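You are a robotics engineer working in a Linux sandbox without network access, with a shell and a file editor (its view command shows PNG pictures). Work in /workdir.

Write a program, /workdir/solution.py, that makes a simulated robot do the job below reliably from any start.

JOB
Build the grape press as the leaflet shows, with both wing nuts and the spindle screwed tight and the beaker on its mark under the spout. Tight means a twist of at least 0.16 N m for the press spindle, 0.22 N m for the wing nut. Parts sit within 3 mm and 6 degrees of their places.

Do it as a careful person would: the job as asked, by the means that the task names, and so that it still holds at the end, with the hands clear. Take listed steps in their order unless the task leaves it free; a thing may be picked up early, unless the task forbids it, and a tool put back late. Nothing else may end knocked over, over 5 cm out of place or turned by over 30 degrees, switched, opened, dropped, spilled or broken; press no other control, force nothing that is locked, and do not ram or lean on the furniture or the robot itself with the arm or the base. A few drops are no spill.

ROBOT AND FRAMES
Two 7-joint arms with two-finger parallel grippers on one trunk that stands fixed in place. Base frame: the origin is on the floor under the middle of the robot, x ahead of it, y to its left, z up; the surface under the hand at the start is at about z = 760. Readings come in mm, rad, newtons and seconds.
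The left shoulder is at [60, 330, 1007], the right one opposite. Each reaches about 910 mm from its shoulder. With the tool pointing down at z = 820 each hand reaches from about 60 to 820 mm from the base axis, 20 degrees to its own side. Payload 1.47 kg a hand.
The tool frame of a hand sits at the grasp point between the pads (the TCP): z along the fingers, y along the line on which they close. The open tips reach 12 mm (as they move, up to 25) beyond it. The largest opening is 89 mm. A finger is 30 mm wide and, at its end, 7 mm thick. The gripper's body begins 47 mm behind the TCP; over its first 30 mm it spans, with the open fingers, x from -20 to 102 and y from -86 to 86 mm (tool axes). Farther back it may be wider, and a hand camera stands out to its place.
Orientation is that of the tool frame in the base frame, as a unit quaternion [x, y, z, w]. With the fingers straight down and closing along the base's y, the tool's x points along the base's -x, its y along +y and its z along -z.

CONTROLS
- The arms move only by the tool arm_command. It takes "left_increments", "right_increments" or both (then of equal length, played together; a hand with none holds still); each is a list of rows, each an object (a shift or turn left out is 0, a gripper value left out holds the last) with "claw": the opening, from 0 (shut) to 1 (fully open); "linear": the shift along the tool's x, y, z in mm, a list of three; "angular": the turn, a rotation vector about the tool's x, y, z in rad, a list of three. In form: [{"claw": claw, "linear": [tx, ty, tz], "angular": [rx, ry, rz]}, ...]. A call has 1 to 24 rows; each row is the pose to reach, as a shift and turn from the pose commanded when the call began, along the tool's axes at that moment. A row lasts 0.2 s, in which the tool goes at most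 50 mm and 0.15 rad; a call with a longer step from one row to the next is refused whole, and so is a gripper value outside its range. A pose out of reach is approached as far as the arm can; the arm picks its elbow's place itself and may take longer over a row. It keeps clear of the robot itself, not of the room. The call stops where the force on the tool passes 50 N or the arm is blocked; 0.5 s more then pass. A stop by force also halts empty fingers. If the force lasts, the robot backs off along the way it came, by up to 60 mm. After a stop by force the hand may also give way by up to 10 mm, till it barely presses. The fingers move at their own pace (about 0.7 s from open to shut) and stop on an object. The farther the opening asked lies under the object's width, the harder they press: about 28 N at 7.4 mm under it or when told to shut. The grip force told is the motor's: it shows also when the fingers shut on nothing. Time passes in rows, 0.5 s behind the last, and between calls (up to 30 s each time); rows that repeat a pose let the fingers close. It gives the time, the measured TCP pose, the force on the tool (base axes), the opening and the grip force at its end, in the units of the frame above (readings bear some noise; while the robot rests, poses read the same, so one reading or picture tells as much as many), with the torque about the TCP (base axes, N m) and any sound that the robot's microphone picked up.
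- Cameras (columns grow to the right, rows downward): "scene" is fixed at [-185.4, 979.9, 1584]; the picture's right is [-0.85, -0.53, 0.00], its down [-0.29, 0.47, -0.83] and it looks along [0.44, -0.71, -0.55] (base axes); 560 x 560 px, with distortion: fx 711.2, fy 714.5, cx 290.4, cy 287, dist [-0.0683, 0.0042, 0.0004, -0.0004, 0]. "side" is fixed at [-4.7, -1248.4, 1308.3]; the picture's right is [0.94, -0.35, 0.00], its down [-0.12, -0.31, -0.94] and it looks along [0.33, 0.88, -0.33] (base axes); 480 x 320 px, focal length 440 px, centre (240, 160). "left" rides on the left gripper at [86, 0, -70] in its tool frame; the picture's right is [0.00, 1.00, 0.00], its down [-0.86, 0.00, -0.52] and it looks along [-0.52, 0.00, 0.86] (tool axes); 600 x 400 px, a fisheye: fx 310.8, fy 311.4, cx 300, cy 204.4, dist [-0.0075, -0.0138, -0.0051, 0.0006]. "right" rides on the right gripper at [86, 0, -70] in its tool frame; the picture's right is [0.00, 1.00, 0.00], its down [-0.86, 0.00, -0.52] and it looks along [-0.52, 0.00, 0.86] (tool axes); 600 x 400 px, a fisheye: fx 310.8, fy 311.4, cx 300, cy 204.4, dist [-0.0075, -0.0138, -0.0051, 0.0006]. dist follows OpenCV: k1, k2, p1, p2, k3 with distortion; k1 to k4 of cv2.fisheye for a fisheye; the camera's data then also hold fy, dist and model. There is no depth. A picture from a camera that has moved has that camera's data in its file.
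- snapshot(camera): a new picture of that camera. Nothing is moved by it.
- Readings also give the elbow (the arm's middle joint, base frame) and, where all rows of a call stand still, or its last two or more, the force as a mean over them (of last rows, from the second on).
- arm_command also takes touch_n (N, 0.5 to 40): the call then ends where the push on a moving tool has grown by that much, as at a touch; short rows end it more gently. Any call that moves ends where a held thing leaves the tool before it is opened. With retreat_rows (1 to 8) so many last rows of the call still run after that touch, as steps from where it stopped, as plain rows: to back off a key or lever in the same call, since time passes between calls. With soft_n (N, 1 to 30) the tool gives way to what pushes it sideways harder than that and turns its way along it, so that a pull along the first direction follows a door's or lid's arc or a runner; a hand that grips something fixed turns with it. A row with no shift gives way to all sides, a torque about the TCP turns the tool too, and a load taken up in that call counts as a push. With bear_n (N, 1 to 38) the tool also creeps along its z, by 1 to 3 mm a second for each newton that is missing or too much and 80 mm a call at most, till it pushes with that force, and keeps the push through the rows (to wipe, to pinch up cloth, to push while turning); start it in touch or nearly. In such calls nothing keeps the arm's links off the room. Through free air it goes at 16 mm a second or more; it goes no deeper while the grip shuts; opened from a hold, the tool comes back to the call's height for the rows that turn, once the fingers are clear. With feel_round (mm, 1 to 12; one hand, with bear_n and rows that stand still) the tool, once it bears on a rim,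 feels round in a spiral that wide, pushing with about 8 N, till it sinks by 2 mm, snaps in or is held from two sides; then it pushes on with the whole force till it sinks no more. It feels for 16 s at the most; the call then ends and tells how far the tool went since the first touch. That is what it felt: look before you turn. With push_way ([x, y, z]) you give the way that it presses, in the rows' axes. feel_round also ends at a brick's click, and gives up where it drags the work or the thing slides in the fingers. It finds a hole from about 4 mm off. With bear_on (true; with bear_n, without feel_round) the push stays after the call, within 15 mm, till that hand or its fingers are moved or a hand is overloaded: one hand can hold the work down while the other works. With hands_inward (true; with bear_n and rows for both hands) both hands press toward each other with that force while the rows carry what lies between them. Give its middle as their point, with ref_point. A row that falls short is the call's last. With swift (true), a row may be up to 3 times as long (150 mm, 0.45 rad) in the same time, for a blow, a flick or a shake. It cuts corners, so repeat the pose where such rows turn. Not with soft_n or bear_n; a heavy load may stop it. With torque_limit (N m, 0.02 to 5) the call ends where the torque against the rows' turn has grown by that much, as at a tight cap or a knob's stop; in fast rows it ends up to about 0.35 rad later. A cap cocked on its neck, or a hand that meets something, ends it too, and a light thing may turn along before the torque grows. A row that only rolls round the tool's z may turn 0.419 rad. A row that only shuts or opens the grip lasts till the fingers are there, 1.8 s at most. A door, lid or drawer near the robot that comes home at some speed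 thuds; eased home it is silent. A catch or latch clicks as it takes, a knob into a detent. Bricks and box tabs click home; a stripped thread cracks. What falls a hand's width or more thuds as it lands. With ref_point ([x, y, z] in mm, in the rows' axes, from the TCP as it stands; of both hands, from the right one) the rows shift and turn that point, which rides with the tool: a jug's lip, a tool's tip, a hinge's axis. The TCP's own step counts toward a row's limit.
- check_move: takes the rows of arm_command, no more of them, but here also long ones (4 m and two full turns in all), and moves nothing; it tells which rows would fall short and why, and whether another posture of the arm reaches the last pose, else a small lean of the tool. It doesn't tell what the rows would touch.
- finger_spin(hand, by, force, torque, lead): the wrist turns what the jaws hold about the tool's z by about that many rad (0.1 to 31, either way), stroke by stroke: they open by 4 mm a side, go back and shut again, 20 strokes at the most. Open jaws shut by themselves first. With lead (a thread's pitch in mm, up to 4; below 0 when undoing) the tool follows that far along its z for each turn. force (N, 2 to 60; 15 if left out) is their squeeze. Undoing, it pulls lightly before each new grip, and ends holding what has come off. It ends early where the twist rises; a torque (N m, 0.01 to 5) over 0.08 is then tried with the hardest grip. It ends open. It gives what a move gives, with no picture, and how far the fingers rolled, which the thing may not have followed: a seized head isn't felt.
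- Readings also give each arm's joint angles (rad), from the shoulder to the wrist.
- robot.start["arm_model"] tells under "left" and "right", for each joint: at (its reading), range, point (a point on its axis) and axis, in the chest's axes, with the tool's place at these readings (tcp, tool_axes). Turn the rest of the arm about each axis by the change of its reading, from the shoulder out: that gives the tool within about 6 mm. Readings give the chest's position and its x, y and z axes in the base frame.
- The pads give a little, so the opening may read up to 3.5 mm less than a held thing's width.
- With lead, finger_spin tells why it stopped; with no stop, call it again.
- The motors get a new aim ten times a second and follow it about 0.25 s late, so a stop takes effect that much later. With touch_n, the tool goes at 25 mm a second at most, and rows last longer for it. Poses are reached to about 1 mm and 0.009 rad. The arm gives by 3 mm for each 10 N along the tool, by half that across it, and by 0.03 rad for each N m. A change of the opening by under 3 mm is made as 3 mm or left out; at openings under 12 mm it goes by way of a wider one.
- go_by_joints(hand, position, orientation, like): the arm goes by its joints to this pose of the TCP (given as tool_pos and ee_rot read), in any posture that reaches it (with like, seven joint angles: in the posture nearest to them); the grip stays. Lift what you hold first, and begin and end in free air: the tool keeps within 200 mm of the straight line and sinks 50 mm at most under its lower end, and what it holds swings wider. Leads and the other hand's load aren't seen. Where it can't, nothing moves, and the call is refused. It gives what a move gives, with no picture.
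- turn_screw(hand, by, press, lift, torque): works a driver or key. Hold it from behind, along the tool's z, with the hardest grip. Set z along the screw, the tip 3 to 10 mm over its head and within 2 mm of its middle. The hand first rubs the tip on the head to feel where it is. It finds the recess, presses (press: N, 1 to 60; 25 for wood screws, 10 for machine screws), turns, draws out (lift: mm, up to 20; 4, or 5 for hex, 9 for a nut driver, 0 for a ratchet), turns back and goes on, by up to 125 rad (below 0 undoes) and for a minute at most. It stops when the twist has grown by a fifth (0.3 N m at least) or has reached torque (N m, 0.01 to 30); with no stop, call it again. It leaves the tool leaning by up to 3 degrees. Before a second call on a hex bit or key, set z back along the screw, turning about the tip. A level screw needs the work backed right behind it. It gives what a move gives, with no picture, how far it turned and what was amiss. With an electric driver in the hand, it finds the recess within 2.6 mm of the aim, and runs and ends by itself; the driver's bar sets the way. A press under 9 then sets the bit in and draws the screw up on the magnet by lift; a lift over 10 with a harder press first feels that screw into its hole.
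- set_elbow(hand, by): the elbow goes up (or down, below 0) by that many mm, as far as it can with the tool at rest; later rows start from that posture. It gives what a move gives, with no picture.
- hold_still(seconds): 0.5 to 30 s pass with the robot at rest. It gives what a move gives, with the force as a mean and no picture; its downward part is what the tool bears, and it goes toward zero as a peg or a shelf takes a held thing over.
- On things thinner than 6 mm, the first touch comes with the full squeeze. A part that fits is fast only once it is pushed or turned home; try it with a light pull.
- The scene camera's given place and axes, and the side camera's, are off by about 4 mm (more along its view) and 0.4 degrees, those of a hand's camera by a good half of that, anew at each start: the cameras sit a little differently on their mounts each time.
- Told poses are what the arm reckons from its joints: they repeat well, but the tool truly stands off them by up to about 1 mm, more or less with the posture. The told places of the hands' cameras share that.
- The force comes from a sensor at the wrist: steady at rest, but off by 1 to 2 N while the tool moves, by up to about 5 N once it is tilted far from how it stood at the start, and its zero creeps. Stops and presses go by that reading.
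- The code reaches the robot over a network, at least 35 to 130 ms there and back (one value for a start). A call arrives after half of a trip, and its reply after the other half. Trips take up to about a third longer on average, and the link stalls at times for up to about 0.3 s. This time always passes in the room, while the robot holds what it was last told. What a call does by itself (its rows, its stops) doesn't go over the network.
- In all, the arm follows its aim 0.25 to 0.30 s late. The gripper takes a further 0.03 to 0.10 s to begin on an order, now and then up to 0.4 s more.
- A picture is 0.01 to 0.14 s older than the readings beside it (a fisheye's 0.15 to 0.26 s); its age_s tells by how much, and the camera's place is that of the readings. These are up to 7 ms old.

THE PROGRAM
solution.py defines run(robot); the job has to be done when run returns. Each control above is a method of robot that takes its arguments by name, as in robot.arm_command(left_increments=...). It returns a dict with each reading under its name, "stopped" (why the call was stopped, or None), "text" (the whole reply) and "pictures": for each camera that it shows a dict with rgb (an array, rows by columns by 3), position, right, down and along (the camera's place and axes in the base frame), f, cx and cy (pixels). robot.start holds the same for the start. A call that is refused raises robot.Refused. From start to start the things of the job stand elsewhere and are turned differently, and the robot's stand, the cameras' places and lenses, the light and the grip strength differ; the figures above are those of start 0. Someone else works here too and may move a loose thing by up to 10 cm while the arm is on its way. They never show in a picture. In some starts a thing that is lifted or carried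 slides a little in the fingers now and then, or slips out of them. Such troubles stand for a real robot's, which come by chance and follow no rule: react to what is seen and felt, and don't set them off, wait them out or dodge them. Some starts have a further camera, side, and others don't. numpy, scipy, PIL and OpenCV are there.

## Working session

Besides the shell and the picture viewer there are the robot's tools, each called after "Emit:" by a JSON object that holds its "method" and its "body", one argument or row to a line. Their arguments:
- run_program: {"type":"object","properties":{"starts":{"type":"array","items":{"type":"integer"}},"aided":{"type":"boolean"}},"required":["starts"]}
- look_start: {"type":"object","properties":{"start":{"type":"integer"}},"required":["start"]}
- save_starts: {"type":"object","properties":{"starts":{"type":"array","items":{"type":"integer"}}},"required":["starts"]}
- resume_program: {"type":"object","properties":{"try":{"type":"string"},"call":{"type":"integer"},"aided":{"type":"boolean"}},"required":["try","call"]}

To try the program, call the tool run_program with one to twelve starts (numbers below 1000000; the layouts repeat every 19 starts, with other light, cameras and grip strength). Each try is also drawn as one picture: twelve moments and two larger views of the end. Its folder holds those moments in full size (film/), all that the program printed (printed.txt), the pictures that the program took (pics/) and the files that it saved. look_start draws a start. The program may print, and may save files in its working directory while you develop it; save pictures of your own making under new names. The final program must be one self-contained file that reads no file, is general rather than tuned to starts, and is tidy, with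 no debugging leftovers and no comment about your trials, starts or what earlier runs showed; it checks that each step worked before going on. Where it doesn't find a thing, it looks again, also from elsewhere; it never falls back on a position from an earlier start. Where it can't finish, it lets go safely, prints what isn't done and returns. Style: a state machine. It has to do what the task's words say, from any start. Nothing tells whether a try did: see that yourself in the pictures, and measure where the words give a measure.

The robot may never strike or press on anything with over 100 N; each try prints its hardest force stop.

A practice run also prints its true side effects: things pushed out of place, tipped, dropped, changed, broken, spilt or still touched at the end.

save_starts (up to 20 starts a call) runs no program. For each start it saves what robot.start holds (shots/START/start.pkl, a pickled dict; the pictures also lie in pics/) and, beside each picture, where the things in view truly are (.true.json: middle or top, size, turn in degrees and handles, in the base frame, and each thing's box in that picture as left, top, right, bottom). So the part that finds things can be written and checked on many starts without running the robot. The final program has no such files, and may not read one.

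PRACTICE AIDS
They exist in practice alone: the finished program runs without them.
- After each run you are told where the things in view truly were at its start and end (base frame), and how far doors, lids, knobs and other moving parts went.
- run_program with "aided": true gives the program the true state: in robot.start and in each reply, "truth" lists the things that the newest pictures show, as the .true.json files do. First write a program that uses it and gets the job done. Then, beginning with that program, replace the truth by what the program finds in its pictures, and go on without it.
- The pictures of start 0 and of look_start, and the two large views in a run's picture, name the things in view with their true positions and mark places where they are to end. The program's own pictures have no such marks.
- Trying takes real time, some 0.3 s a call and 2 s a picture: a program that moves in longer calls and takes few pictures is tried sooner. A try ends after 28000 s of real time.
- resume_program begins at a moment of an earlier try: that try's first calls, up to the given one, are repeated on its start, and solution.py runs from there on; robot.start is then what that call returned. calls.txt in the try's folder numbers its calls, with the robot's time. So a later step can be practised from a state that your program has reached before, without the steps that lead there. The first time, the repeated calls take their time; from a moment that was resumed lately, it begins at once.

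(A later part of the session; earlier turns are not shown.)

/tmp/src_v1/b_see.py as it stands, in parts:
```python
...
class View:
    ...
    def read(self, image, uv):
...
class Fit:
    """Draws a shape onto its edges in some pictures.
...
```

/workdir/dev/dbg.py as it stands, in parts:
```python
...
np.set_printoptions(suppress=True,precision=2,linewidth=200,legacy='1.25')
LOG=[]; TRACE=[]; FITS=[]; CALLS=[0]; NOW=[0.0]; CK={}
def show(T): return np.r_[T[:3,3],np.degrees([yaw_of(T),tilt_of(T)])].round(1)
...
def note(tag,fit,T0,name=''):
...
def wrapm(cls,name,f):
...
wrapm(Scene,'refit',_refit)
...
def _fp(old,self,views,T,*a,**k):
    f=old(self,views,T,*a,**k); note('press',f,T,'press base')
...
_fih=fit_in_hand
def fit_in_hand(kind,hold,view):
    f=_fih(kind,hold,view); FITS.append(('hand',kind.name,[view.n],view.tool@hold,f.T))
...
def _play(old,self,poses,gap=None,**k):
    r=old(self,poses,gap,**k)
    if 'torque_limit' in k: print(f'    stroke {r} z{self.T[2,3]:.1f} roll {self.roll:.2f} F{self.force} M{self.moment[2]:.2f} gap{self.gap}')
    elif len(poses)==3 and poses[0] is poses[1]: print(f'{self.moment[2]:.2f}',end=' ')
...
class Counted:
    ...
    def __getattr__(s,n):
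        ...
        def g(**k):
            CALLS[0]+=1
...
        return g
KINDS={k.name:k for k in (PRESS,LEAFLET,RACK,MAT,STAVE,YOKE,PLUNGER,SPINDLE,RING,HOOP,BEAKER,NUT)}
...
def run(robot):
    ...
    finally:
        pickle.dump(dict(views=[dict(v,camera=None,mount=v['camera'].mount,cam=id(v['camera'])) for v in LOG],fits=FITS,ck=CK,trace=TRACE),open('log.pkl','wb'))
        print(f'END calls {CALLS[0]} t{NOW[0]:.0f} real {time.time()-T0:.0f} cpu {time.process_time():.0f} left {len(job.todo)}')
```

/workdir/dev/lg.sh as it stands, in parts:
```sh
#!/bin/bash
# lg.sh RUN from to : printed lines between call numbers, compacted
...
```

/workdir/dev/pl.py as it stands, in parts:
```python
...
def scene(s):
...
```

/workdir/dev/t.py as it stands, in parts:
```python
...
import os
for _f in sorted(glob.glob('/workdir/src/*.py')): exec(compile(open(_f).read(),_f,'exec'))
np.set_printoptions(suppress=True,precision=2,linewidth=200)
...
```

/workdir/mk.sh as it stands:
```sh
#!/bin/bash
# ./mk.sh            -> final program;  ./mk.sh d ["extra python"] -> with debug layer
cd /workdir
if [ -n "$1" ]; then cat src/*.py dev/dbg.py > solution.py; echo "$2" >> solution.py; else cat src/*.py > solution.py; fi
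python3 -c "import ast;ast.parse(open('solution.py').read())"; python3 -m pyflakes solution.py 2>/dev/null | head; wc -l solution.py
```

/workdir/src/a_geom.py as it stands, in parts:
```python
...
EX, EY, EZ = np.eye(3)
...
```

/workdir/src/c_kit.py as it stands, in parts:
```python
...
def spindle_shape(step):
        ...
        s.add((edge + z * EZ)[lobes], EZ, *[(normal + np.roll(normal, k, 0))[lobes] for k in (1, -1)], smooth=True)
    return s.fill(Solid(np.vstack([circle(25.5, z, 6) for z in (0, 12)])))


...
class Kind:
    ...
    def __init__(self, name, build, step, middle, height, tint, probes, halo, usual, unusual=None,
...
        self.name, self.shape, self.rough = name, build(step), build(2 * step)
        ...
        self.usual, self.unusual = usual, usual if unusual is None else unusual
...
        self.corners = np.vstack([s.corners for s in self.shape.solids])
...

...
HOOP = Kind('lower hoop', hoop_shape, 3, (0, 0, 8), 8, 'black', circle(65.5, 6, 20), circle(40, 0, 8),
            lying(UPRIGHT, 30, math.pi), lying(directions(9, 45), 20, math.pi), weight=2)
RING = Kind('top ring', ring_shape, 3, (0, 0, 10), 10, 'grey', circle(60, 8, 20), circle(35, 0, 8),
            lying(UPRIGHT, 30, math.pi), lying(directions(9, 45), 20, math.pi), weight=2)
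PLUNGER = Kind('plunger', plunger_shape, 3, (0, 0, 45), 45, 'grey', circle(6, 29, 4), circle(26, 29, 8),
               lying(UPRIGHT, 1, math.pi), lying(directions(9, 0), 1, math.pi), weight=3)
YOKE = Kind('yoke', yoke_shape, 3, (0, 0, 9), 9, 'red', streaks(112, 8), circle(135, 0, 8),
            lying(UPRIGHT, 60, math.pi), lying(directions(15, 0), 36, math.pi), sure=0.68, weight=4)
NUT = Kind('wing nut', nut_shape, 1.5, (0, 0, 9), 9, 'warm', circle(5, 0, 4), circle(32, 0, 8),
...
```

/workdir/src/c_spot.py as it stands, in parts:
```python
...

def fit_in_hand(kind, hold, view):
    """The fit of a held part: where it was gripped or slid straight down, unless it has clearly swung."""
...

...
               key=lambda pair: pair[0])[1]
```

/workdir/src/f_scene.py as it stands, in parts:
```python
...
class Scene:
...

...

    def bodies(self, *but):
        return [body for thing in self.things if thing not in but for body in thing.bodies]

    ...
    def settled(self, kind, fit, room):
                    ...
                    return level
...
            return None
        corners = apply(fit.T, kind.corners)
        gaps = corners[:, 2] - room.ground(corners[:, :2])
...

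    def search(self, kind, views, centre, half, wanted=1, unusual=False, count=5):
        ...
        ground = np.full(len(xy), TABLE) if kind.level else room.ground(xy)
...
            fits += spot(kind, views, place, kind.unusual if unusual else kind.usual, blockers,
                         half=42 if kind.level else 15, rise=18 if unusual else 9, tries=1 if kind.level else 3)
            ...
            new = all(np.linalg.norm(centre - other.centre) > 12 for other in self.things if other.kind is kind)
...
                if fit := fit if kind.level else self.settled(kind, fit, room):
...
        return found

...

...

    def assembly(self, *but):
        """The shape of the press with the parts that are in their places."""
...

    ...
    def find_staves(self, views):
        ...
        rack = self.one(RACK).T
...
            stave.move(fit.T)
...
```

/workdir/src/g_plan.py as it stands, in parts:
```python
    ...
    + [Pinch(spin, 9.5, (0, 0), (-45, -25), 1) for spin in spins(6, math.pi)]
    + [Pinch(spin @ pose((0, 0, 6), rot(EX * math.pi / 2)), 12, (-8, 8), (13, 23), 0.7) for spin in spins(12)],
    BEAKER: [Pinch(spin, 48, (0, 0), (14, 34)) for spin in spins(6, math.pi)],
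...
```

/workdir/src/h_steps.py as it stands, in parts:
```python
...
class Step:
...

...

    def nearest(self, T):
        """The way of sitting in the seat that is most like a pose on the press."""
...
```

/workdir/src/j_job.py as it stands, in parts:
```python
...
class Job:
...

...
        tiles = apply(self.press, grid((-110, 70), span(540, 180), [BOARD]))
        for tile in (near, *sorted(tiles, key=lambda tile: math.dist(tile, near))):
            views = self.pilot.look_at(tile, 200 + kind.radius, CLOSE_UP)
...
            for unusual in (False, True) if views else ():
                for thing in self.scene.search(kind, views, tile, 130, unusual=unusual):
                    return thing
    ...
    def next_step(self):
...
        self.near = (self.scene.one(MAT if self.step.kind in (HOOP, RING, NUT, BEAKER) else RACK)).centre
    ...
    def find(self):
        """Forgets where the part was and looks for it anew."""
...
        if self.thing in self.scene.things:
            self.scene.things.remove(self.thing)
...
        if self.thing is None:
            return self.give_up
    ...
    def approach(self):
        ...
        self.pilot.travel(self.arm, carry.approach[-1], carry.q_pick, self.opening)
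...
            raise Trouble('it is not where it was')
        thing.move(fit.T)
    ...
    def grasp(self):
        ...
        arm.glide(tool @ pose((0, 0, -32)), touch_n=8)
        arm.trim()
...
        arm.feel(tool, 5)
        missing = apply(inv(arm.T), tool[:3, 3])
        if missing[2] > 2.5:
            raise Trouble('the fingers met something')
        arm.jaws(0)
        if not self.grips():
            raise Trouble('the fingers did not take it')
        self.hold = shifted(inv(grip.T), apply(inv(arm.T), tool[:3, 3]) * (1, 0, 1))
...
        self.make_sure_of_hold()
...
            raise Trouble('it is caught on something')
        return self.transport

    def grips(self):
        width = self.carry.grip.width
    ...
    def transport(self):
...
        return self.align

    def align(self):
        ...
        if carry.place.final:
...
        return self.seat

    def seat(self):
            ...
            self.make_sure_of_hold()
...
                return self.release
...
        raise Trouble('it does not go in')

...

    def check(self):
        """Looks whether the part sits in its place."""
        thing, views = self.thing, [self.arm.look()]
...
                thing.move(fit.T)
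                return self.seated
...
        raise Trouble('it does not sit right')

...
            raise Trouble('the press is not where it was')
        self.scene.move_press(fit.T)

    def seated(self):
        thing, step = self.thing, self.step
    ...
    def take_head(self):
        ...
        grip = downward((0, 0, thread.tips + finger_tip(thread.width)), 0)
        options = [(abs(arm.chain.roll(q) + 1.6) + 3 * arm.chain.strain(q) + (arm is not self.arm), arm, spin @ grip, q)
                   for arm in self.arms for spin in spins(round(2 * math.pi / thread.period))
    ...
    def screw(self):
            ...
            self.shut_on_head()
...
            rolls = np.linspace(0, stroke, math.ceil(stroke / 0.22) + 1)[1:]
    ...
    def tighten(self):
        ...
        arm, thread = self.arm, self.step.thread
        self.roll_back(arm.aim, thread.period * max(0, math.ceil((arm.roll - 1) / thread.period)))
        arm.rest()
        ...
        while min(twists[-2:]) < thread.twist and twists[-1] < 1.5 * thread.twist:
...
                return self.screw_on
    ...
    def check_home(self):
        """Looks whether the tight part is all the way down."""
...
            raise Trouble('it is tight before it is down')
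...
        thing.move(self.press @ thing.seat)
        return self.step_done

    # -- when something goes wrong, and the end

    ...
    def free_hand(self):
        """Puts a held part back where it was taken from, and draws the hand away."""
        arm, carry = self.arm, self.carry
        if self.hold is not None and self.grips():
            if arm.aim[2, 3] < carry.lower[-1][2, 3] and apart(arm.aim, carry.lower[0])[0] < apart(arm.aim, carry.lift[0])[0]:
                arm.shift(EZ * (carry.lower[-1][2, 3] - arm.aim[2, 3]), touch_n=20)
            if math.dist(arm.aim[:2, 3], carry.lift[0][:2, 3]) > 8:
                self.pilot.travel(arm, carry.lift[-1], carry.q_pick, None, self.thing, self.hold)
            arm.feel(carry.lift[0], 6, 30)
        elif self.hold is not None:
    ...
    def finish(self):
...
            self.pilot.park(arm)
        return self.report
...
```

```bash
cd /workdir && python3 - <<'E'
def sub(path, old, new, count=1):
    s=open(path).read()
    assert old in s, (path, old[:60])
    open(path,'w').write(s.replace(old,new,count))
s=open('src/c_spot.py').read(); i=s.index('def fit_in_hand')
open('src/c_spot.py','w').write(s[:i]+'''def fit_in_hand(kind, hold, view):
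    """The fit of a held part: where it was gripped or slid straight down, unless it has clearly swung."""
    _, closing, along = view.tool[:3, :3].T
    down = unit(closing * closing[2] - EZ + 0.01 * along)
    axes, pivot = np.column_stack([np.cross(closing, down), closing, down]), apply(view.tool, 12 * EZ)

    def fit(aside, slide, swing, give, *reaches):
        T = nudged(view.tool @ hold, np.concatenate([axes @ (aside, 0, slide), closing * swing]), pivot)
        return Fit(kind.shape, T, [view], give, axes, pivot=apply(inv(T), pivot)).run(*reaches)
    firm, *slid = [fit(0, slide, 0, (0.6, 0.4, 1, 0.012, 0.02, 0.012), 4, 3, 2, 2) for slide in (0, 2.5, 5, 7.5, 10)]
    swung = [fit(*moved, (4, 0.5, 4, 0.03, 0.15, 0.03), 6, 4, 3, 2) for moved in grid((-4, 0, 4), (0, 5), span(0.3, 0.15))]
    return max((firm.match, firm), (best(slid).match - 0.025, best(slid)), (best(swung).match - 0.12, best(swung)),
               key=lambda pair: pair[0])[1]
''')

# ---- scene
sub('src/f_scene.py','''        if abs(room.clearance(placed(kind.balls, fit.T), 9) - 0.5) > 6:
            return None
''','''        middle = np.array([[*apply(fit.T, kind.middle), 0]])
        if abs(room.clearance(placed(kind.balls, fit.T), 9) - 0.5) > 6 or room.clearance(middle, 2) < 2:
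            return None
''')
sub('src/f_scene.py','''        fits, found = [], []
        for place in hints(kind, views, np.column_stack([xy, ground + kind.height]), count, blockers):
''','''        places, fits, found = np.column_stack([xy, ground + kind.height]), [], []
        for leaflet in self.loose(LEAFLET):
            places = places[leaflet.bodies[0].distance(places - EZ * kind.height) > 1]
        for place in hints(kind, views, places, count, blockers):
''')
sub('src/f_scene.py','''            if len(found) < wanted and new and fit.match > kind.sure:''','''            if len(found) < wanted and new and fit.match > kind.sure and len(fit.views) > 1:''')
sub('src/f_scene.py','''    def assembly(self''','''    def recognise(self, kind, views, poses, give, *but):
        """The best fit of a part from some likely poses; the things in but don't hide it."""
        blockers = self.bodies(*but)
        return best(Fit(kind.shape, T, views, give, blockers=blockers).run(*reaches)
                    for T in poses for reaches in ((3, 2, 2), (6, 4, 3, 2, 2)))

    def assembly(self''')

# ---- steps
sub('src/h_steps.py','''    def nearest(self, T):''','''    def seatings(self, press):
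        """The poses in which the part may be seen in its seat."""
        if not self.thread:
            return [press @ self.seat]
        period, sink = self.thread.period, self.thread.sink
        return [press @ shifted(self.seat, -EZ * sunk) @ spin
                for sunk in np.linspace(0, sink, round(sink / 3)) for spin in spins(round(period / 0.35), period)]

    def nearest(self, T):''')

# ---- job
J='src/j_job.py'
sub(J,'''        self.pilot.park(self.left) if self.left in self.pilot.active else None
''','')
sub(J,'''    def seek(self, kind, near):
        """Looks for a part from close by: round a place, then all over the work table."""
        tiles = apply(self.press, grid((-110, 70), span(540, 180), [BOARD]))
        for tile in (near, *sorted(tiles, key=lambda tile: math.dist(tile, near))):
            views = self.pilot.look_at(tile, 200 + kind.radius, CLOSE_UP)
            for unusual in (False, True) if views else ():
''','''    def seek(self, kind, near, likely):
        """Looks for a part from close by: in some likely poses, round a place, then all over the work table."""
        tiles = apply(self.press, grid((-110, 70), span(540, 180), [BOARD]))
        for tile in (near, *sorted(tiles, key=lambda tile: math.dist(tile, near))):
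            views = self.pilot.look_at(tile, 200 + kind.radius, CLOSE_UP)
            if poses := [T for T in likely if math.dist(apply(T, kind.middle), tile) < 60]:
                fit = self.scene.recognise(kind, views, poses, (3, 3, 3, 0.1, 0.1, 0.1))
                if fit.match > kind.sure + 0.07:
                    return self.scene.note(kind, fit.T)
            for unusual in (False, True) if views else ():
''')
sub('src/f_scene.py','''                    found.append(Thing(kind, fit.T))
                    self.things.append(found[-1])
''','''                    found.append(self.note(kind, fit.T))
''')
sub('src/f_scene.py','''    def bodies(self, *but):''','''    def note(self, kind, T):
        self.things.append(Thing(kind, T))
        return self.things[-1]

    def bodies(self, *but):''')
sub('src/f_scene.py','''        staves = [Thing(STAVE, rack @ pose((x, y, BOARD))) for x in RAILS for y in span(104, 52)]
        self.things += staves
        for stave in staves:
            fit = self.refit(stave, views, (1, 4, 0.3, 0.01, 0.02, 0.02), 6, 4, 3, 2)''','''        for stave in [self.note(STAVE, rack @ pose((x, y, BOARD))) for x in RAILS for y in span(104, 52)]:
            fit = self.refit(stave, views, (1, 4, 0.3, 1e-3, 1e-3, 1e-3), 6, 4, 3, 2)''')
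sub(J,'''        if self.thing in self.scene.things:
            self.scene.things.remove(self.thing)
        self.thing = self.seek(self.step.kind, self.near)
''','''        likely = self.step.seatings(self.press) if self.carry else []
        if self.thing in self.scene.things:
            self.scene.things.remove(self.thing)
            likely.append(self.thing.T)
        self.thing = self.seek(self.step.kind, self.near, likely)
''')
sub(J,'''        self.thing, self.setbacks, self.failed = None, 0, []''','''        self.thing, self.carry, self.setbacks, self.failed = None, None, 0, []''')
sub(J,'''        tip = 0.01 if tilt_of(thing.T) < 0.02 else 0.04
        fit = self.scene.refit(thing, [self.arm.look()], (2, 2, 0.4, tip, tip, 0.06), 6, 4, 3, 2, 2)
        far, angle = apart(fit.T @ carry.grip.T, carry.approach[0])
        if fit.match < 0.4 or far > 4.5 or angle > 0.15:
''','''        fit = self.scene.recognise(thing.kind, [self.arm.look()], [thing.T], (2, 2, 0.4, 1e-3, 1e-3, 1e-3), thing)
        if fit.match < 0.4 or apart(fit.T, thing.T)[0] > 4.5:
''')
sub(J,'''        arm.trim()
        arm.feel(tool, 5)
''','''        arm.trim()
        idle = arm.force
        arm.feel(tool, 5)
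''')
sub(J,'''        return self.transport

    def grips''','''        free = arm.shift(20 * EZ, touch_n=10)
        self.make_sure_of_hold()
        print('    load', arm.force - idle)
        if not free or idle[2] - arm.force[2] > self.thing.kind.weight + 1.5:
            raise Trouble('it is caught on something')
        return self.transport

    def grips''')
sub(J,'''        arm, carry = self.arm, self.carry
        free = arm.shift(carry.lift[-1][:3, 3] - carry.lift[0][:3, 3], touch_n=15)
        self.make_sure_of_hold()
        if not free:
            raise Trouble('it is caught on something')
        self.pilot.travel(arm, carry.lower[-1], carry.q_place, None, self.thing, self.hold)
''','''        self.pilot.travel(self.arm, self.carry.lower[-1], self.carry.q_place, None, self.thing, self.hold)
''')
sub('src/c_kit.py','busy=False, sure=0.55, level=False):','busy=False, sure=0.55, level=False, weight=0.3):')
sub('src/c_kit.py','self.busy, self.sure, self.level = busy, sure, level','self.busy, self.sure, self.level, self.weight = busy, sure, level, weight')
sub('src/c_kit.py','lying(directions(9, 45), 20, math.pi))\nRING','lying(directions(9, 45), 20, math.pi), weight=2)\nRING')
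sub('src/c_kit.py','lying(directions(9, 45), 20, math.pi))\nPLUNGER','lying(directions(9, 45), 20, math.pi), weight=2)\nPLUNGER')
sub('src/c_kit.py','lying(directions(9, 0), 1, math.pi))\nYOKE','lying(directions(9, 0), 1, math.pi), weight=3)\nYOKE')
sub('src/c_kit.py','36, math.pi), sure=0.68)','36, math.pi), sure=0.68, weight=4)')
sub(J,'''            if height < (2.2 if place.entry else 6):
                return self.release
            arm.shift(EZ * max(above - height, 2), touch_n=20)
''','''            if height < (min(0.7 * place.entry, 12) or 12):
                return self.release
            above = max(above, height + 4)
            arm.shift(EZ * (above - height), touch_n=20)
''')
s=open(J).read(); i=s.index('    def check(self):'); j=s.index('    def seated(self):')
s=s[:i]+'''    def check(self):
        """Looks whether the part sits in its place."""
        thing, views = self.thing, [self.arm.look()]
        for last in (False, True):
            self.track_press(views)
            fit = self.scene.recognise(thing.kind, views, [thing.T], (1.5, 1.5, 1.5, 0.03, 0.03, 0.1), thing)
            if fit.match > 0.4 and self.step.fits(inv(self.press) @ fit.T):
                thing.move(fit.T)
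                return self.seated
            views = last or self.pilot.look_at(thing.centre, 240, CLOSE_UP, self.arm)
        raise Trouble('it does not sit right')

    def track_press(self, views):
        """Follows the small shifts of the press."""
        fit = self.scene.fit_press(views, self.press, 2, self.thing)
        if fit.match < 0.3:
            raise Trouble('the press is not where it was')
        self.scene.move_press(fit.T)

'''+s[j:]
open(J,'w').write(s)
sub(J,'''            fit = self.scene.fit_press([view], self.press, 2, thing)
            if fit.match < 0.35:
                raise Trouble('the press is not where it was')
            self.goal = fit.T @ inv(self.press) @ carry.goal
''','''            seat = inv(self.press) @ carry.goal
            self.track_press([view])
            self.goal = self.press @ seat
''')
sub(J,'options = [(abs(q[6] + 1.6) + 3','options = [(abs(arm.chain.roll(q) + 1.6) + 3')
sub(J,'''        press = self.scene.fit_press([view], self.press, 2, thing).T
        thing.move(press @ thing.seat)
        fit = self.scene.refit(thing, [view], (0.4''','''        self.track_press([view])
        fit = self.scene.refit(thing, [view], (0.4''')
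sub(J,'stroke = end - arm.q[6]','stroke = end - arm.roll')
sub(J,'math.ceil((arm.q[6] - 1) / thread.period)','math.ceil((arm.roll - 1) / thread.period)')
sub(J,'if arm.q[6] > 2.8:','if arm.roll > 2.8:')
s=open(J).read(); i=s.index('        thing, view = self.thing, self.arm.look()\n'); j=s.index('    # -- when something goes wrong')
s=s[:i]+'''        thing, step, views = self.thing, self.step, [self.arm.look()]
        self.track_press(views)
        fit = self.scene.recognise(thing.kind, views, step.seatings(self.press), (0.4, 0.4, 2, 0.01, 0.01, 0.15), thing)
        print('    home', fit.match, fit.T[2, 3] - (step.seat[2, 3] - step.thread.sink))
        if fit.match < 0.35 or fit.T[2, 3] > step.seat[2, 3] - step.thread.sink + 2.5:
            raise Trouble('it is tight before it is down')
        thing.seat = step.nearest(inv(self.press) @ fit.T)
        thing.move(self.press @ thing.seat)
        return self.step_done

'''+s[j:]
open(J,'w').write(s)
sub(J,'''        for arm in list(self.pilot.active):
            self.pilot.park(arm)''','''        for arm in self.arms:
            self.pilot.park(arm)''')

# ---- debug layer
D='dev/dbg.py'
sub(D,'''def _fp(old''','''def _rec(old,self,kind,views,poses,*a,**k):
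    f=old(self,kind,views,poses,*a,**k); note('rec',f,min(poses,key=lambda T:np.dot(apart(T,f.T),(1,20))),kind.name); return f
wrapm(Scene,'recognise',_rec)
def _fp(old''')
sub(D,'''            CALLS[0]+=1; return f(**k)
''','''            CALLS[0]+=1
            try: r=f(**k)
            except s.Refused as e:
                print('    refused',CALLS[0],n,str(e)[:80]); TRACE.append((CALLS[0],n,k,None)); raise
            TRACE.append((CALLS[0],n,{a:(b[-1],len(b)) if a.endswith('increments') else b for a,b in k.items()},{a:b for a,b in r.items() if a not in('pictures','truth','text')})); return r
''')
sub(D,'LOG=[]; FITS=[];','LOG=[]; TRACE=[]; FITS=[];')
sub(D,'fits=FITS,ck=CK)','fits=FITS,ck=CK,trace=TRACE)')
sub(D,"J7 {self.q[6]:.2f}","roll {self.roll:.2f}")
E
./mk.sh d "RESUME=('017_start15',414)"; grep -n "goal" src/j_job.py
```

```text
2155 solution.py
22:        self.thing = self.carry = self.hold = self.goal = self.near = None
202:        self.hold, self.goal = inv(view.tool) @ fit.T, carry.goal
205:            seat = inv(self.press) @ carry.goal
207:            self.goal = self.press @ seat
213:        tool = self.goal @ inv(self.hold)
214:        if apart(tool, self.carry.goal @ self.carry.grip.T)[1] > 0.35:
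301:        self.goal = shifted(tool, EZ * (self.step.seat[2, 3] - thread.sink - fit.T[2, 3]))
307:        tool, home = arm.aim, self.goal[2, 3]
```

Emit:
{"method": "resume_program", "body": {
  "try": "017_start15",
  "call": 414,
  "aided": true
}}

```text
start 15: the program ran to its end; ended at 1437 s after 467 calls; force stops 0; side effects: none; picture: runs/018_start15/film.png
truly, at the start (base frame, mm): grape press base middle [523.0, -123.0, 862.0], turned -82.0 degrees; oak stave middle [378.0, 274.0, 808.0], turned -90.0 degrees; oak stave middle [378.0, 222.0, 808.0], turned -90.0 degrees; oak stave middle [378.0, 170.0, 808.0], turned -90.0 degrees; oak stave middle [378.0, 118.0, 808.0], turned -90.0 degrees; oak stave middle [378.0, 66.0, 808.0], turned -90.0 degrees; oak stave middle [433.0, 274.0, 808.0], turned -90.0 degrees; oak stave middle [433.0, 222.0, 808.0], turned -90.0 degrees; oak stave middle [433.0, 170.0, 808.0], turned -90.0 degrees; oak stave middle [433.0, 118.0, 808.0], turned -90.0 degrees; oak stave middle [433.0, 66.0, 808.0], turned -90.0 degrees; pressing plunger middle [597.0, 271.0, 808.0], turned -94.0 degrees; press yoke middle [493.0, 170.0, 779.0], turned -90.0 degrees; lower hoop middle [425.0, -372.0, 778.0], turned -90.0 degrees; top ring middle [581.0, -372.0, 779.0], turned -90.0 degrees; juice beaker middle [539.0, -563.0, 783.0], turned 99.0 degrees
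truly, at the end (base frame, mm): grape press base middle [524.0, -123.0, 862.0], turned -82.0 degrees; oak stave middle [499.0, -126.0, 856.0], turned 98.0 degrees; oak stave middle [505.0, -93.0, 856.0], turned -118.0 degrees; oak stave middle [530.0, -68.0, 856.0], turned 26.0 degrees; oak stave middle [564.0, -64.0, 856.0], turned -10.0 degrees; oak stave middle [594.0, -80.0, 856.0], turned -46.0 degrees; oak stave middle [514.0, -158.0, 856.0], turned 134.0 degrees; oak stave middle [545.0, -174.0, 856.0], turned 170.0 degrees; oak stave middle [578.0, -169.0, 856.0], turned 26.0 degrees; oak stave middle [604.0, -146.0, 856.0], turned 62.0 degrees; oak stave middle [610.0, -111.0, 856.0], turned -82.0 degrees; pressing plunger middle [555.0, -120.0, 872.0], turned 4.0 degrees; press yoke middle [555.0, -120.0, 941.0], turned -82.0 degrees; lower hoop middle [555.0, -118.0, 842.0], turned 8.0 degrees; top ring middle [555.0, -120.0, 887.0], turned 7.0 degrees; juice beaker middle [539.0, -564.0, 783.0], turned 99.0 degrees
-0.8  0.3  0.5]
    shut 15.5 F[-1.1  0.4  0.6]
spindle, grasp: the fingers did not take it
[756 t1201 r1065] recover 
[758 t1203 r1066] find 
    rec spindle v[38, 39, 40] m0.69 e240 d[-0.3  0.4 -0.5  0.2  0.3 -0.1]
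[769 t1216 r1077] plan 
    left w12 c2.57/0.09 30>90 final [586.  63. 795.]
[769 t1216 r1090] approach 
    rec spindle v[41] m0.56 e33 d[0.1 0.4 0.3 0.  0.  0. ]
[773 t1234 r1099] grasp 
    feel free [0.6 0.5 0.2] F[-0.7  0.3  0.1]
    shut 16.0 F[-0.7  0.5  0.2]
spindle, grasp: the fingers did not take it
[777 t1239 r1102] recover 
[779 t1242 r1104] find 
    rec spindle v[42, 43, 44] m0.69 e243 d[-0.2 -0.5 -1.   0.5  0.   0.3]
[791 t1255 r1114] plan 
    left w12 c2.69/0.16 22>90 final [586.  63. 794.]
[791 t1255 r1127] approach 
    rec spindle v[45] m0.59 e50 d[-0.5 -1.4  0.1 -0.  -0.  -0. ]
[796 t1276 r1139] grasp 
    feel free [-0.1 -0.   0.4] F[-1.   0.4  1.5]
    shut 16.0 F[-0.4  0.   2.3]
spindle, grasp: the fingers did not take it
[800 t1282 r1143] recover 
    press press base v[46, 47, 48] m0.66 e2999 d[ 0.6 -0.   0.1  0.  -0.   0.1]
[815 t1301 r1158] find 
    rec spindle v[49, 50, 51] m0.68 e241 d[ 0.1  1.3  0.5 -0.1 -0.5 -0.3]
[825 t1314 r1168] plan 
    left w12 c2.68/0.22 29>90 final [586.  63. 795.]
[825 t1314 r1183] approach 
    rec spindle v[52] m0.70 e68 d[-0.1 -0.2  0.   0.   0.  -0. ]
[829 t1336 r1194] grasp 
    feel free [ 0.5 -0.1  0.2] F[-0.7  0.4  0.3]
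    shut 16.0 F[-1.2  0.1  1.6]
spindle, grasp: the fingers did not take it
[833 t1342 r1198] recover 
[835 t1344 r1199] find 
    rec spindle v[53, 54, 55] m0.70 e258 d[-0.2  0.1 -0.2  0.   0.2 -0.5]
[846 t1357 r1209] plan 
    left w12 c2.69/0.22 29>90 final [585.  63. 795.]
[846 t1357 r1223] approach 
    rec spindle v[56] m0.56 e39 d[0.1 0.3 0.4 0.  0.  0. ]
[850 t1376 r1232] grasp 
    feel free [ 0.5 -0.6 -0.6] F[-0.6  0.2  0.4]
    shut 16.0 F[-1.1  0.3  0.7]
spindle, grasp: the fingers did not take it
[854 t1383 r1236] recover 
[856 t1385 r1238] find 
    rec spindle v[57, 58, 59] m0.69 e258 d[ 0.3  0.  -0.4 -0.2  0.3 -0.3]
[868 t1399 r1248] plan 
    left w12 c2.74/0.27 30>90 final [586.  64. 795.]
[868 t1399 r1265] approach 
    rec spindle v[60] m0.63 e54 d[0.2 0.1 0.4 0.  0.  0. ]
[872 t1424 r1278] grasp 
    feel free [-0.3 -0.4 -0.3] F[-0.6  0.5  0.2]
    shut 16.0 F[-0.5  0.3  0.1]
spindle, grasp: the fingers did not take it
[876 t1429 r1281] give_up 
[878 t1432 r1282] finish 
Not done: spindle, beaker
END calls 881 t1437 real 1285 cpu 122 left 2
```

```bash
cd /workdir && dev/lg.sh 018_start15 414 760 | cut -c1-1500
```

```text
[414] take_head  | P v[0] m0.64 e805 d[-0.7 0.1 -0.6 0 0.1 0.] | refit wing nut v[0] m0.82 e77 d[-0.2 0.5 1. 0.1 0 -0.] | feel free [0.8 -0.9 0.] F[-0.9 0.3 -0.1]
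[424] screw  | shut 17.2 F[-1.5 2.5 0.3] | stroke True z985.4 roll 1.48 F[-3.9 1.8 3.6] M0.05 gap17.2 | shut 17.2 F[-3.1 1.9 0.4] | stroke True z984.9 roll 1.46 F[-4.4 3.1 2.3] M0.04 gap17.2 | shut 17.2 F[-3.2 1.9 0.3] | stroke True z984.3 roll 1.45 F[-2.7 1.8 2.7] M0.05 gap17.2 | shut 17.2 F[-2.2 1.1 0.] | stroke True z983.8 roll 1.46 F[-4. 2.8 3.1] M0.06 gap17.2 | shut 17.2 F[-3.2 1.6 0.5] | stroke True z982.9 roll 1.45 F[-1. 0.5 2.9] M0.04 gap17.2 | shut 17.2 F[-2.7 1.7 0.2] | stroke True z982.6 roll 1.45 F[-1. 0.6 2.7] M0.05 gap17.2 | shut 17.2 F[-0.7 -0.3 0.] | stroke True z981.5 roll 1.47 F[-0.9 0.4 3.3] M0.05 gap17.2 | shut 17.2 F[-0.6 -0.1 0.] | stroke True z981.0 roll 1.45 F[0.1 1.9 2.7] M0.02 gap17.2 | shut 17.2 F[-1.4 0.5 0.] | stroke True z981.0 roll 1.47 F[-1.1 0.7 3.] M0.05 gap17.2 | shut 17.2 F[-1.4 0.4 0.2] | stroke True z980.5 roll 1.47 F[-1.2 0.4 2.9] M0.04 gap17.2 | shut 17.2 F[-2.9 1.5 0.1] | stroke True z979.5 roll 1.45 F[-1.2 0.5 3.] M0.05 gap17.2 | shut 17.2 F[-1.6 0.5 0.4] | stroke True z979.1 roll 1.47 F[-0.4 0.7 3.2] M0.04 gap17.2 | shut 16.8 F[-1.4 0.8 0.3] | stroke False z978.9 roll -0.69 F[-0.1 0.3 0.8] M-0.06 gap16.8
[474] tighten  | shut 16.8 F[-0.8 0.2 0.] |0.08 0.07 0.05 0.00 -0.02 0.06 0.10 0.11 0.15 0.17 0.19 0.19 0.29 0.31 0.35 0.33 0.36 0.44 0.44 [499] check_home  | P v[1] m0.68 e624 d[-0.3 0.2 -0.3 0 0.1 -0.2] | rec wing nut v[1] m0.76 e76 d[-0.1 0 1.2 0.1 -0.1 -7.4] | home 0.7621724763641006 0.12084079805072179
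[501] next_step === 15 wing nut
[501] plan  | right w40 c0.96/0.51 6>15 PERCH [429. -576. 768.]
[501] approach  | rec wing nut v[2] m0.75 e79 d[0.7 -0.4 0 0. 0 0.]
[507] grasp  | feel free [0.5 0.1 0.1] F[0.3 0.1 0.] | shut 25.5 F[0.4 1.2 8.8] |wing nut, grasp: the fingers did not take it
[511] recover 
[513] find  | rec wing nut v[3, 4, 5] m0.76 e222 d[-0.4 -2.6 -0.8 -1.1 -1.5 -10.7]
[524] plan  | right w40 c2.23/0.25 4>90 final [428. -580. 768.]
[524] approach  | rec wing nut v[6] m0.79 e88 d[0.3 -0.3 0.2 0 0. 0.]
[528] grasp  | feel free [0.1 -0.7 0.5] F[0. 0.3 -0.1] | shut 39.5 F[0.2 0.2 0.2] | load [-0.1 0.3 -0.4]
[533] transport  | ! 535 ['heard: thud', 'stopped (right hand): the held thing left the tool; the commanded pose is now the measured one'] |wing nut, transport: the right arm was stopped on its way
[535] recover 
[537] find  | rec wing nut v[7, 8, 9] m0.00 e-256 d[0 0 0. 0 0 -0.] | search wing nut v[7, 8, 9] {'unusual': False} 3.5s [(([478.3, -584.5, 768.1]), ([0.92, -0.38, -0.06]), -112)]
[547] plan  | right w40 c2.29/0.27 4>90 final [478. -584. 768.]
[547] approach  | rec wing nut v[10] m0.71 e75 d[0.5 -0.3 0.1 0 0. 0.]
[551] grasp  | feel free [0.4 0.3 0.5] F[0. 0.3 0.1] | shut 25.5 F[0. -0.4 8.7] |wing nut, grasp: the fingers did not take it
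[555] recover  | P v[11, 12, 13] m0.64 e2650 d[-1.9 -0.1 0.2 0 0.1 -0.4]
[568] find  | rec wing nut v[14, 15, 16] m0.73 e206 d[2.6 1.7 0.1 0.9 -0.1 7.8]
[577] plan  | right w40 c2.37/0.42 7>90 final [482. -582. 768.]
[577] approach  | rec wing nut v[17] m0.70 e66 d[-0.1 -0.1 0 0 0 -0.]
[581] grasp  | feel free [0.2 -0.3 0.5] F[-0.1 -0.2 1.8] | shut 40.0 F[0.3 0.2 0.8] | load [0. 0.1 -0.7]
[585] transport 
[589] align  | hand wing nut v18 m0.72 d[-1.1 0 0.9 -0.5 1. 0.2] | P v[18] m0.56 e215 d[-0.6 0.3 0.1 0 0. 0.3]
[591] seat  | feel touch [0.3 0.6 3.1] F[0.3 -0.2 -1.5]
[595] release 
[597] check  | P v[19] m0.58 e409 d[0.1 1.9 -0.3 0 0. 0.] | rec wing nut v[19] m0.77 e84 d[0.1 0.3 -1.4 0.2 -0.5 -1.6] | off [-0.5 -0.7 0 0.3 -0.6 -0.]
[599] seated 
[599] take_head  | P v[20] m0.72 e618 d[0.2 -0.8 0.2 0 0. -0.4] | refit wing nut v[20] m0.70 e55 d[-0.3 0 -0.1 0.1 -0.2 -0.2] | feel free [0.1 0.2 -0.6] F[0.1 0.4 0.1]
[608] screw  | shut 17.5 F[-2.1 -1. 0.5] | stroke True z982.4 roll 1.54 F[-5.2 -1.1 2.6] M0.04 gap17.5 | shut 17.2 F[-2.9 -0.4 0.8] | stroke True z981.9 roll 1.55 F[-2.4 -1.5 3.2] M0.04 gap17.2 | shut 17.5 F[-2.6 -0.5 0.4] | stroke True z981.2 roll 1.53 F[-3.6 -1. 2.1] M0.04 gap17.5 | shut 17.5 F[-1.7 -0.4 0.3] | stroke True z980.4 roll 1.56 F[-2.1 -0.9 3.7] M0.04 gap17.5 | shut 17.5 F[1.2 -1.6 0.] | stroke True z979.6 roll 1.54 F[-0.3 -0.6 2.8] M0.01 gap17.5 | shut 17.2 F[0.3 0.3 0.1] | stroke True z979.3 roll 1.56 F[0.3 0.1 2.9] M0.04 gap17.2 | shut 17.2 F[-0.6 -0.1 0.2] | stroke True z978.9 roll 1.54 F[-0.2 0.1 3.1] M0.01 gap17.2 | shut 17.2 F[-0.9 0.2 0.2] | stroke True z978.7 roll 1.55 F[0.2 0.1 3.] M0.04 gap17.2 | shut 17.5 F[0. 0.2 0.1] | stroke True z977.6 roll 1.54 F[-0.2 0 3.1] M0.04 gap17.2 | shut 17.2 F[-0.6 0.2 0.2] | stroke True z977.2 roll 1.55 F[-0.6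 -1.5 2.] M0.03 gap17.2 | shut 17.2 F[0.8 0.3 0.2] | stroke True z977.1 roll 1.54 F[0.1 0.6 0.5] M-0.01 gap17.2 | shut 17.2 F[0.8 0.3 0.] | stroke True z977.5 roll 1.56 F[-1.8 -0.6 3.3] M-0.03 gap16.5 | shut 16.5 F[-0.1 0.1 0.2] | stroke False z978.1 roll -1.39 F[0.1 0.5 0.6] M-0.15 gap16.0
[658] tighten  | shut 16.0 F[-0.7 0 0.5] |0.16 0.14 0.16 0.35 0.31 0.19 0.23 0.36 0.60 0.51 [674] check_home  | P v[21] m0.69 e630 d[0.1 -0.4 -0.1 0 0 0.2] | rec wing nut v[21] m0.65 e52 d[-0.4 0.2 0.1 0 0 6.2] | home 0.653987553177944 -1.6224608035406618
[676] next_step === 16 spindle
[676] plan  | left w12 c2.63/0.05 20>90 final [587. 67. 795.]
[676] approach  | rec spindle v[22] m0.40 e2 d[-0.4 0 0.2 0 0. 0.] |spindle, approach: it is not where it was
[683] recover 
[683] find  | rec spindle v[23, 24, 25] m0.72 e271 d[-0.8 -3.5 0.5 8.3 -1.4 -0.6]
[695] plan  | left w12 c2.60/0.13 22>90 final [586. 63. 796.]
[695] approach  | rec spindle v[26] m0.57 e42 d[0.2 0.3 0.2 0 0. 0.]
[699] grasp  | feel free [0.8 -0.1 0.2] F[-0.7 0.4 0.4] | shut 15.5 F[-0.7 0.1 0.5] |spindle, grasp: the fingers did not take it
[703] recover 
[705] find  | rec spindle v[27, 28, 29] m0.68 e248 d[-0.1 -0.2 -0.8 -0.6 0.2 0.6]
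[717] plan  | left w12 c2.57/0.09 30>90 final [586. 63. 795.]
[717] approach  | rec spindle v[30] m0.68 e71 d[0.4 0 0.2 0 0 0.]
[721] grasp  | feel free [0.4 0.4 0.2] F[-0.8 0.1 0.1] | shut 16.0 F[-1. 0.2 0.3] |spindle, grasp: the fingers did not take it
[725] recover  | P v[31, 32, 33] m0.66 e2972 d[1.2 0.5 0.1 0 -0.1 0.2]
[738] find  | rec spindle v[34, 35, 36] m0.68 e231 d[-0.3 0.3 0.1 0.3 -0.4 0.4]
[748] plan  | left w12 c2.61/0.13 21>90 final [586. 64. 795.]
[748] approach  | rec spindle v[37] m0.59 e49 d[0.3 -0.5 0.2 0 0 -0.]
[752] grasp  | feel free [-0.3 0.4 0.3] F[-0.8 0.3 0.5] | shut 15.5 F[-1.1 0.4 0.6] |spindle, grasp: the fingers did not take it
[756] recover 
[758] find  | rec spindle v[38, 39, 40] m0.69 e240 d[-0.3 0.4 -0.5 0.2 0.3 -0.1]
```

```bash
cd /workdir && OPENBLAS_NUM_THREADS=1 python3 dev/fits.py 018_start15 23,24,25,26,30,52,2,10 450
```

```text
(no output)
```

View /workdir/pics/a.png

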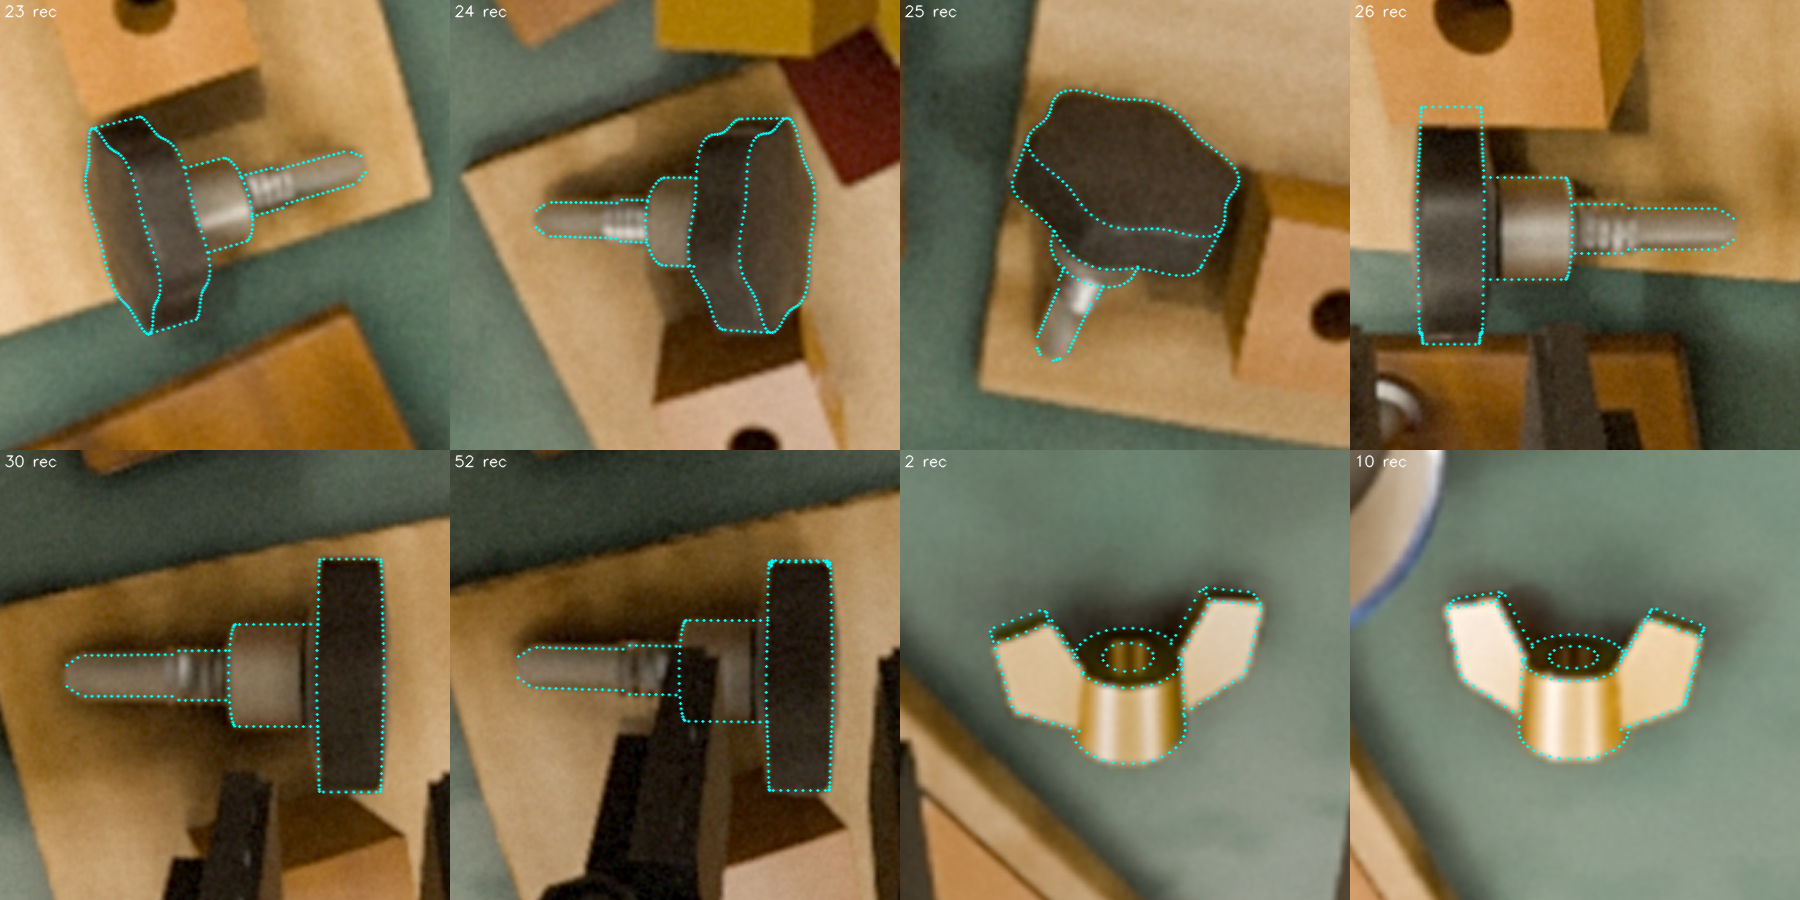

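```bash
cd /workdir && cat > dev/ed.py <<'E'
def sub(path, old, new, count=1):
    path=path if '/' in path else next(__import__('pathlib').Path('/workdir/src').glob(path+'*.py'))
    s=open(path).read()
    assert old in s, (path, old[:70])
    open(path,'w').write(s.replace(old,new,count))
def cut(path, start, end, new):
    path=next(__import__('pathlib').Path('/workdir/src').glob(path+'*.py'))
    s=open(path).read(); i=s.index(start); j=s.index(end,i) if end else len(s)
    open(path,'w').write(s[:i]+new+s[j:])
E
python3 - <<'E'
exec(open('/workdir/dev/ed.py').read())
sub('g_','pose((0, 0, 6), rot(EX * math.pi / 2)), 12, (-8, 8)','pose((0, 0, 4.1), rot(EX * math.pi / 2)), 15.8, (-8, 8)')
sub('c_kit','circle(25.5, z, 6) for z in (0, 12)','circle(25.5, z, 6) for z in (-3.8, 12)')
sub('j_','''        if missing[2] > 2.5:
            raise Trouble('the fingers met something')
        arm.jaws(0)
''','''        if missing[2] > 3:
            raise Trouble('the fingers met something')
        if free and self.scene.room(self.thing).hand_clearance(shifted(tool, -2 * EZ), self.opening, 0) < 0:
            arm.feel(shifted(tool, -3 * EZ), 2.5)
        arm.jaws(0)
''')
sub('j_','''        arm.feel(tool, 5)
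        missing = apply(inv(arm.T), tool[:3, 3])
        if missing[2] > 3:''','''        free = arm.feel(tool, 5)
        if apply(inv(arm.T), tool[:3, 3])[2] > 3:''')
E
./mk.sh d "RESUME=('018_start15',676)"; sed -n '/def grasp/,/def grips/p' src/j_job.py
```

```text
2156 solution.py
    def grasp(self):
        arm, grip = self.arm, self.carry.grip
        tool = self.thing.T @ grip.T
        self.failed.append(tool)
        arm.glide(tool @ pose((0, 0, -32)), touch_n=8)
        arm.trim()
        idle = arm.force
        free = arm.feel(tool, 5)
        if apply(inv(arm.T), tool[:3, 3])[2] > 3:
            raise Trouble('the fingers met something')
        if free and self.scene.room(self.thing).hand_clearance(shifted(tool, -2 * EZ), self.opening, 0) < 0:
            arm.feel(shifted(tool, -3 * EZ), 2.5)
        arm.jaws(0)
        if not self.grips():
            raise Trouble('the fingers did not take it')
        self.hold = shifted(inv(grip.T), apply(inv(arm.T), tool[:3, 3]) * (1, 0, 1))
        free = arm.shift(20 * EZ, touch_n=10)
        self.make_sure_of_hold()
        print('    load', arm.force - idle)
        if not free or idle[2] - arm.force[2] > self.thing.kind.weight + 1.5:
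            raise Trouble('it is caught on something')
        return self.transport

    def grips(self):
```

Emit:
{"method": "resume_program", "body": {
  "try": "018_start15",
  "call": 676,
  "aided": true
}}

```text
start 15: the program ran to its end; ended at 1373 s after 224 calls; force stops 0; side effects: none; picture: runs/019_start15/film.png
truly, at the start (base frame, mm): grape press base middle [523.0, -123.0, 862.0], turned -82.0 degrees; oak stave middle [378.0, 274.0, 808.0], turned -90.0 degrees; oak stave middle [378.0, 222.0, 808.0], turned -90.0 degrees; oak stave middle [378.0, 170.0, 808.0], turned -90.0 degrees; oak stave middle [378.0, 118.0, 808.0], turned -90.0 degrees; oak stave middle [378.0, 66.0, 808.0], turned -90.0 degrees; oak stave middle [433.0, 274.0, 808.0], turned -90.0 degrees; oak stave middle [433.0, 222.0, 808.0], turned -90.0 degrees; oak stave middle [433.0, 170.0, 808.0], turned -90.0 degrees; oak stave middle [433.0, 118.0, 808.0], turned -90.0 degrees; oak stave middle [433.0, 66.0, 808.0], turned -90.0 degrees; pressing plunger middle [597.0, 271.0, 808.0], turned -94.0 degrees; press yoke middle [493.0, 170.0, 779.0], turned -90.0 degrees; lower hoop middle [425.0, -372.0, 778.0], turned -90.0 degrees; top ring middle [581.0, -372.0, 779.0], turned -90.0 degrees; juice beaker middle [539.0, -563.0, 783.0], turned 99.0 degrees
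truly, at the end (base frame, mm): grape press base middle [524.0, -123.0, 862.0], turned -82.0 degrees; oak stave middle [499.0, -126.0, 856.0], turned 98.0 degrees; oak stave middle [505.0, -93.0, 856.0], turned -118.0 degrees; oak stave middle [530.0, -68.0, 856.0], turned 26.0 degrees; oak stave middle [564.0, -64.0, 856.0], turned -10.0 degrees; oak stave middle [594.0, -80.0, 856.0], turned -46.0 degrees; oak stave middle [514.0, -158.0, 856.0], turned 134.0 degrees; oak stave middle [545.0, -174.0, 856.0], turned 170.0 degrees; oak stave middle [578.0, -169.0, 856.0], turned 26.0 degrees; oak stave middle [604.0, -146.0, 856.0], turned 62.0 degrees; oak stave middle [610.0, -111.0, 856.0], turned -82.0 degrees; pressing plunger middle [555.0, -120.0, 872.0], turned 4.0 degrees; press yoke middle [555.0, -120.0, 941.0], turned -82.0 degrees; lower hoop middle [555.0, -118.0, 842.0], turned 8.0 degrees; top ring middle [555.0, -120.0, 887.0], turned 7.0 degrees; juice beaker middle [539.0, -564.0, 783.0], turned 99.0 degrees
 recover 
[789 t1225 r568] find 
    rec spindle v[19, 20, 21] m0.87 e317 d[ 0.2  0.5  0.2  1.1 -3.   0.6]
[799 t1235 r576] seated 
[799 t1235 r576] take_head 
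    press press base v[22] m0.63 e795 d[ 0.1  0.4  0.   0.  -0.   0. ]
    refit spindle v[22] m0.87 e101 d[ 0.1 -0.1 -0.1  0.5  0.1 -0.4]
    feel free [ 0.1 -0.1 -0.8] F[0.2 0.6 0.1]
[806 t1246 r582] screw 
    shut 51.5 F[0.3 0.5 0.3]
spindle, screw: the fingers did not take its head
[807 t1247 r584] recover 
[809 t1249 r586] find 
    rec spindle v[23, 24, 25] m0.81 e271 d[ 0.1 -0.1  0.3 -1.4 -0.5  0.1]
[819 t1261 r596] seated 
[819 t1261 r596] take_head 
    press press base v[26] m0.64 e820 d[ 0.2 -0.   0.1  0.  -0.  -0. ]
    refit spindle v[26] m0.87 e101 d[ 0.1 -0.2 -0.3  0.5  0.1 -0.5]
    feel free [-0.7 -0.3  0.1] F[0.3 0.4 0.3]
[826 t1275 r605] screw 
    shut 51.5 F[0.2 0.4 2.7]
spindle, screw: the fingers did not take its head
[827 t1276 r606] recover 
    press press base v[27, 28, 29] m0.65 e2736 d[-0.2 -0.1  0.2 -0.   0.   0.1]
[839 t1291 r618] find 
    rec spindle v[30, 31, 32] m0.81 e274 d[ 0.  -0.1 -0.8 -1.5 -0.9 -0.7]
[848 t1303 r628] seated 
[848 t1303 r628] take_head 
    press press base v[33] m0.64 e807 d[ 0.5  0.1 -0.1  0.  -0.  -0. ]
    refit spindle v[33] m0.90 e107 d[ 0.1 -0.1  0.3  0.4  0.1  0.4]
    feel free [ 0.3  0.1 -0.5] F[0.2 0.6 0.5]
[855 t1312 r634] screw 
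    shut 51.5 F[0.3 0.4 0.4]
spindle, screw: the fingers did not take its head
[856 t1313 r636] recover 
[858 t1316 r637] find 
    rec spindle v[34, 35, 36] m0.80 e262 d[-0.1  0.1  0.6  0.6 -1.3  0.2]
[868 t1327 r647] seated 
[868 t1327 r647] take_head 
    press press base v[37] m0.65 e839 d[ 0.1 -0.2 -0.3 -0.  -0.   0. ]
    refit spindle v[37] m0.86 e99 d[ 0.1 -0.1 -0.2  0.5  0.1 -0. ]
    feel free [0.2 0.6 0.1] F[0.3 0.4 0.5]
[875 t1340 r656] screw 
    shut 51.5 F[1.  0.8 0.6]
spindle, screw: the fingers did not take its head
[876 t1341 r658] recover 
[878 t1344 r659] find 
    rec spindle v[38, 39, 40] m0.86 e310 d[ 0.3  0.3  0.3  1.4 -2.9 -0.1]
[888 t1353 r669] seated 
[888 t1353 r669] take_head 
    press press base v[41] m0.64 e822 d[-0.  -0.5 -0.  -0.   0.   0. ]
    refit spindle v[41] m0.88 e103 d[ 0.1 -0.1 -0.3  0.5  0.1  0.1]
    feel free [-0.2  0.7 -0.6] F[0.2 0.5 0.3]
[895 t1364 r675] screw 
    shut 51.5 F[0.2 0.2 0.4]
spindle, screw: the fingers did not take its head
[896 t1366 r677] give_up 
[898 t1368 r678] finish 
Not done: spindle, beaker
END calls 900 t1373 real 681 cpu 21 left 2
```

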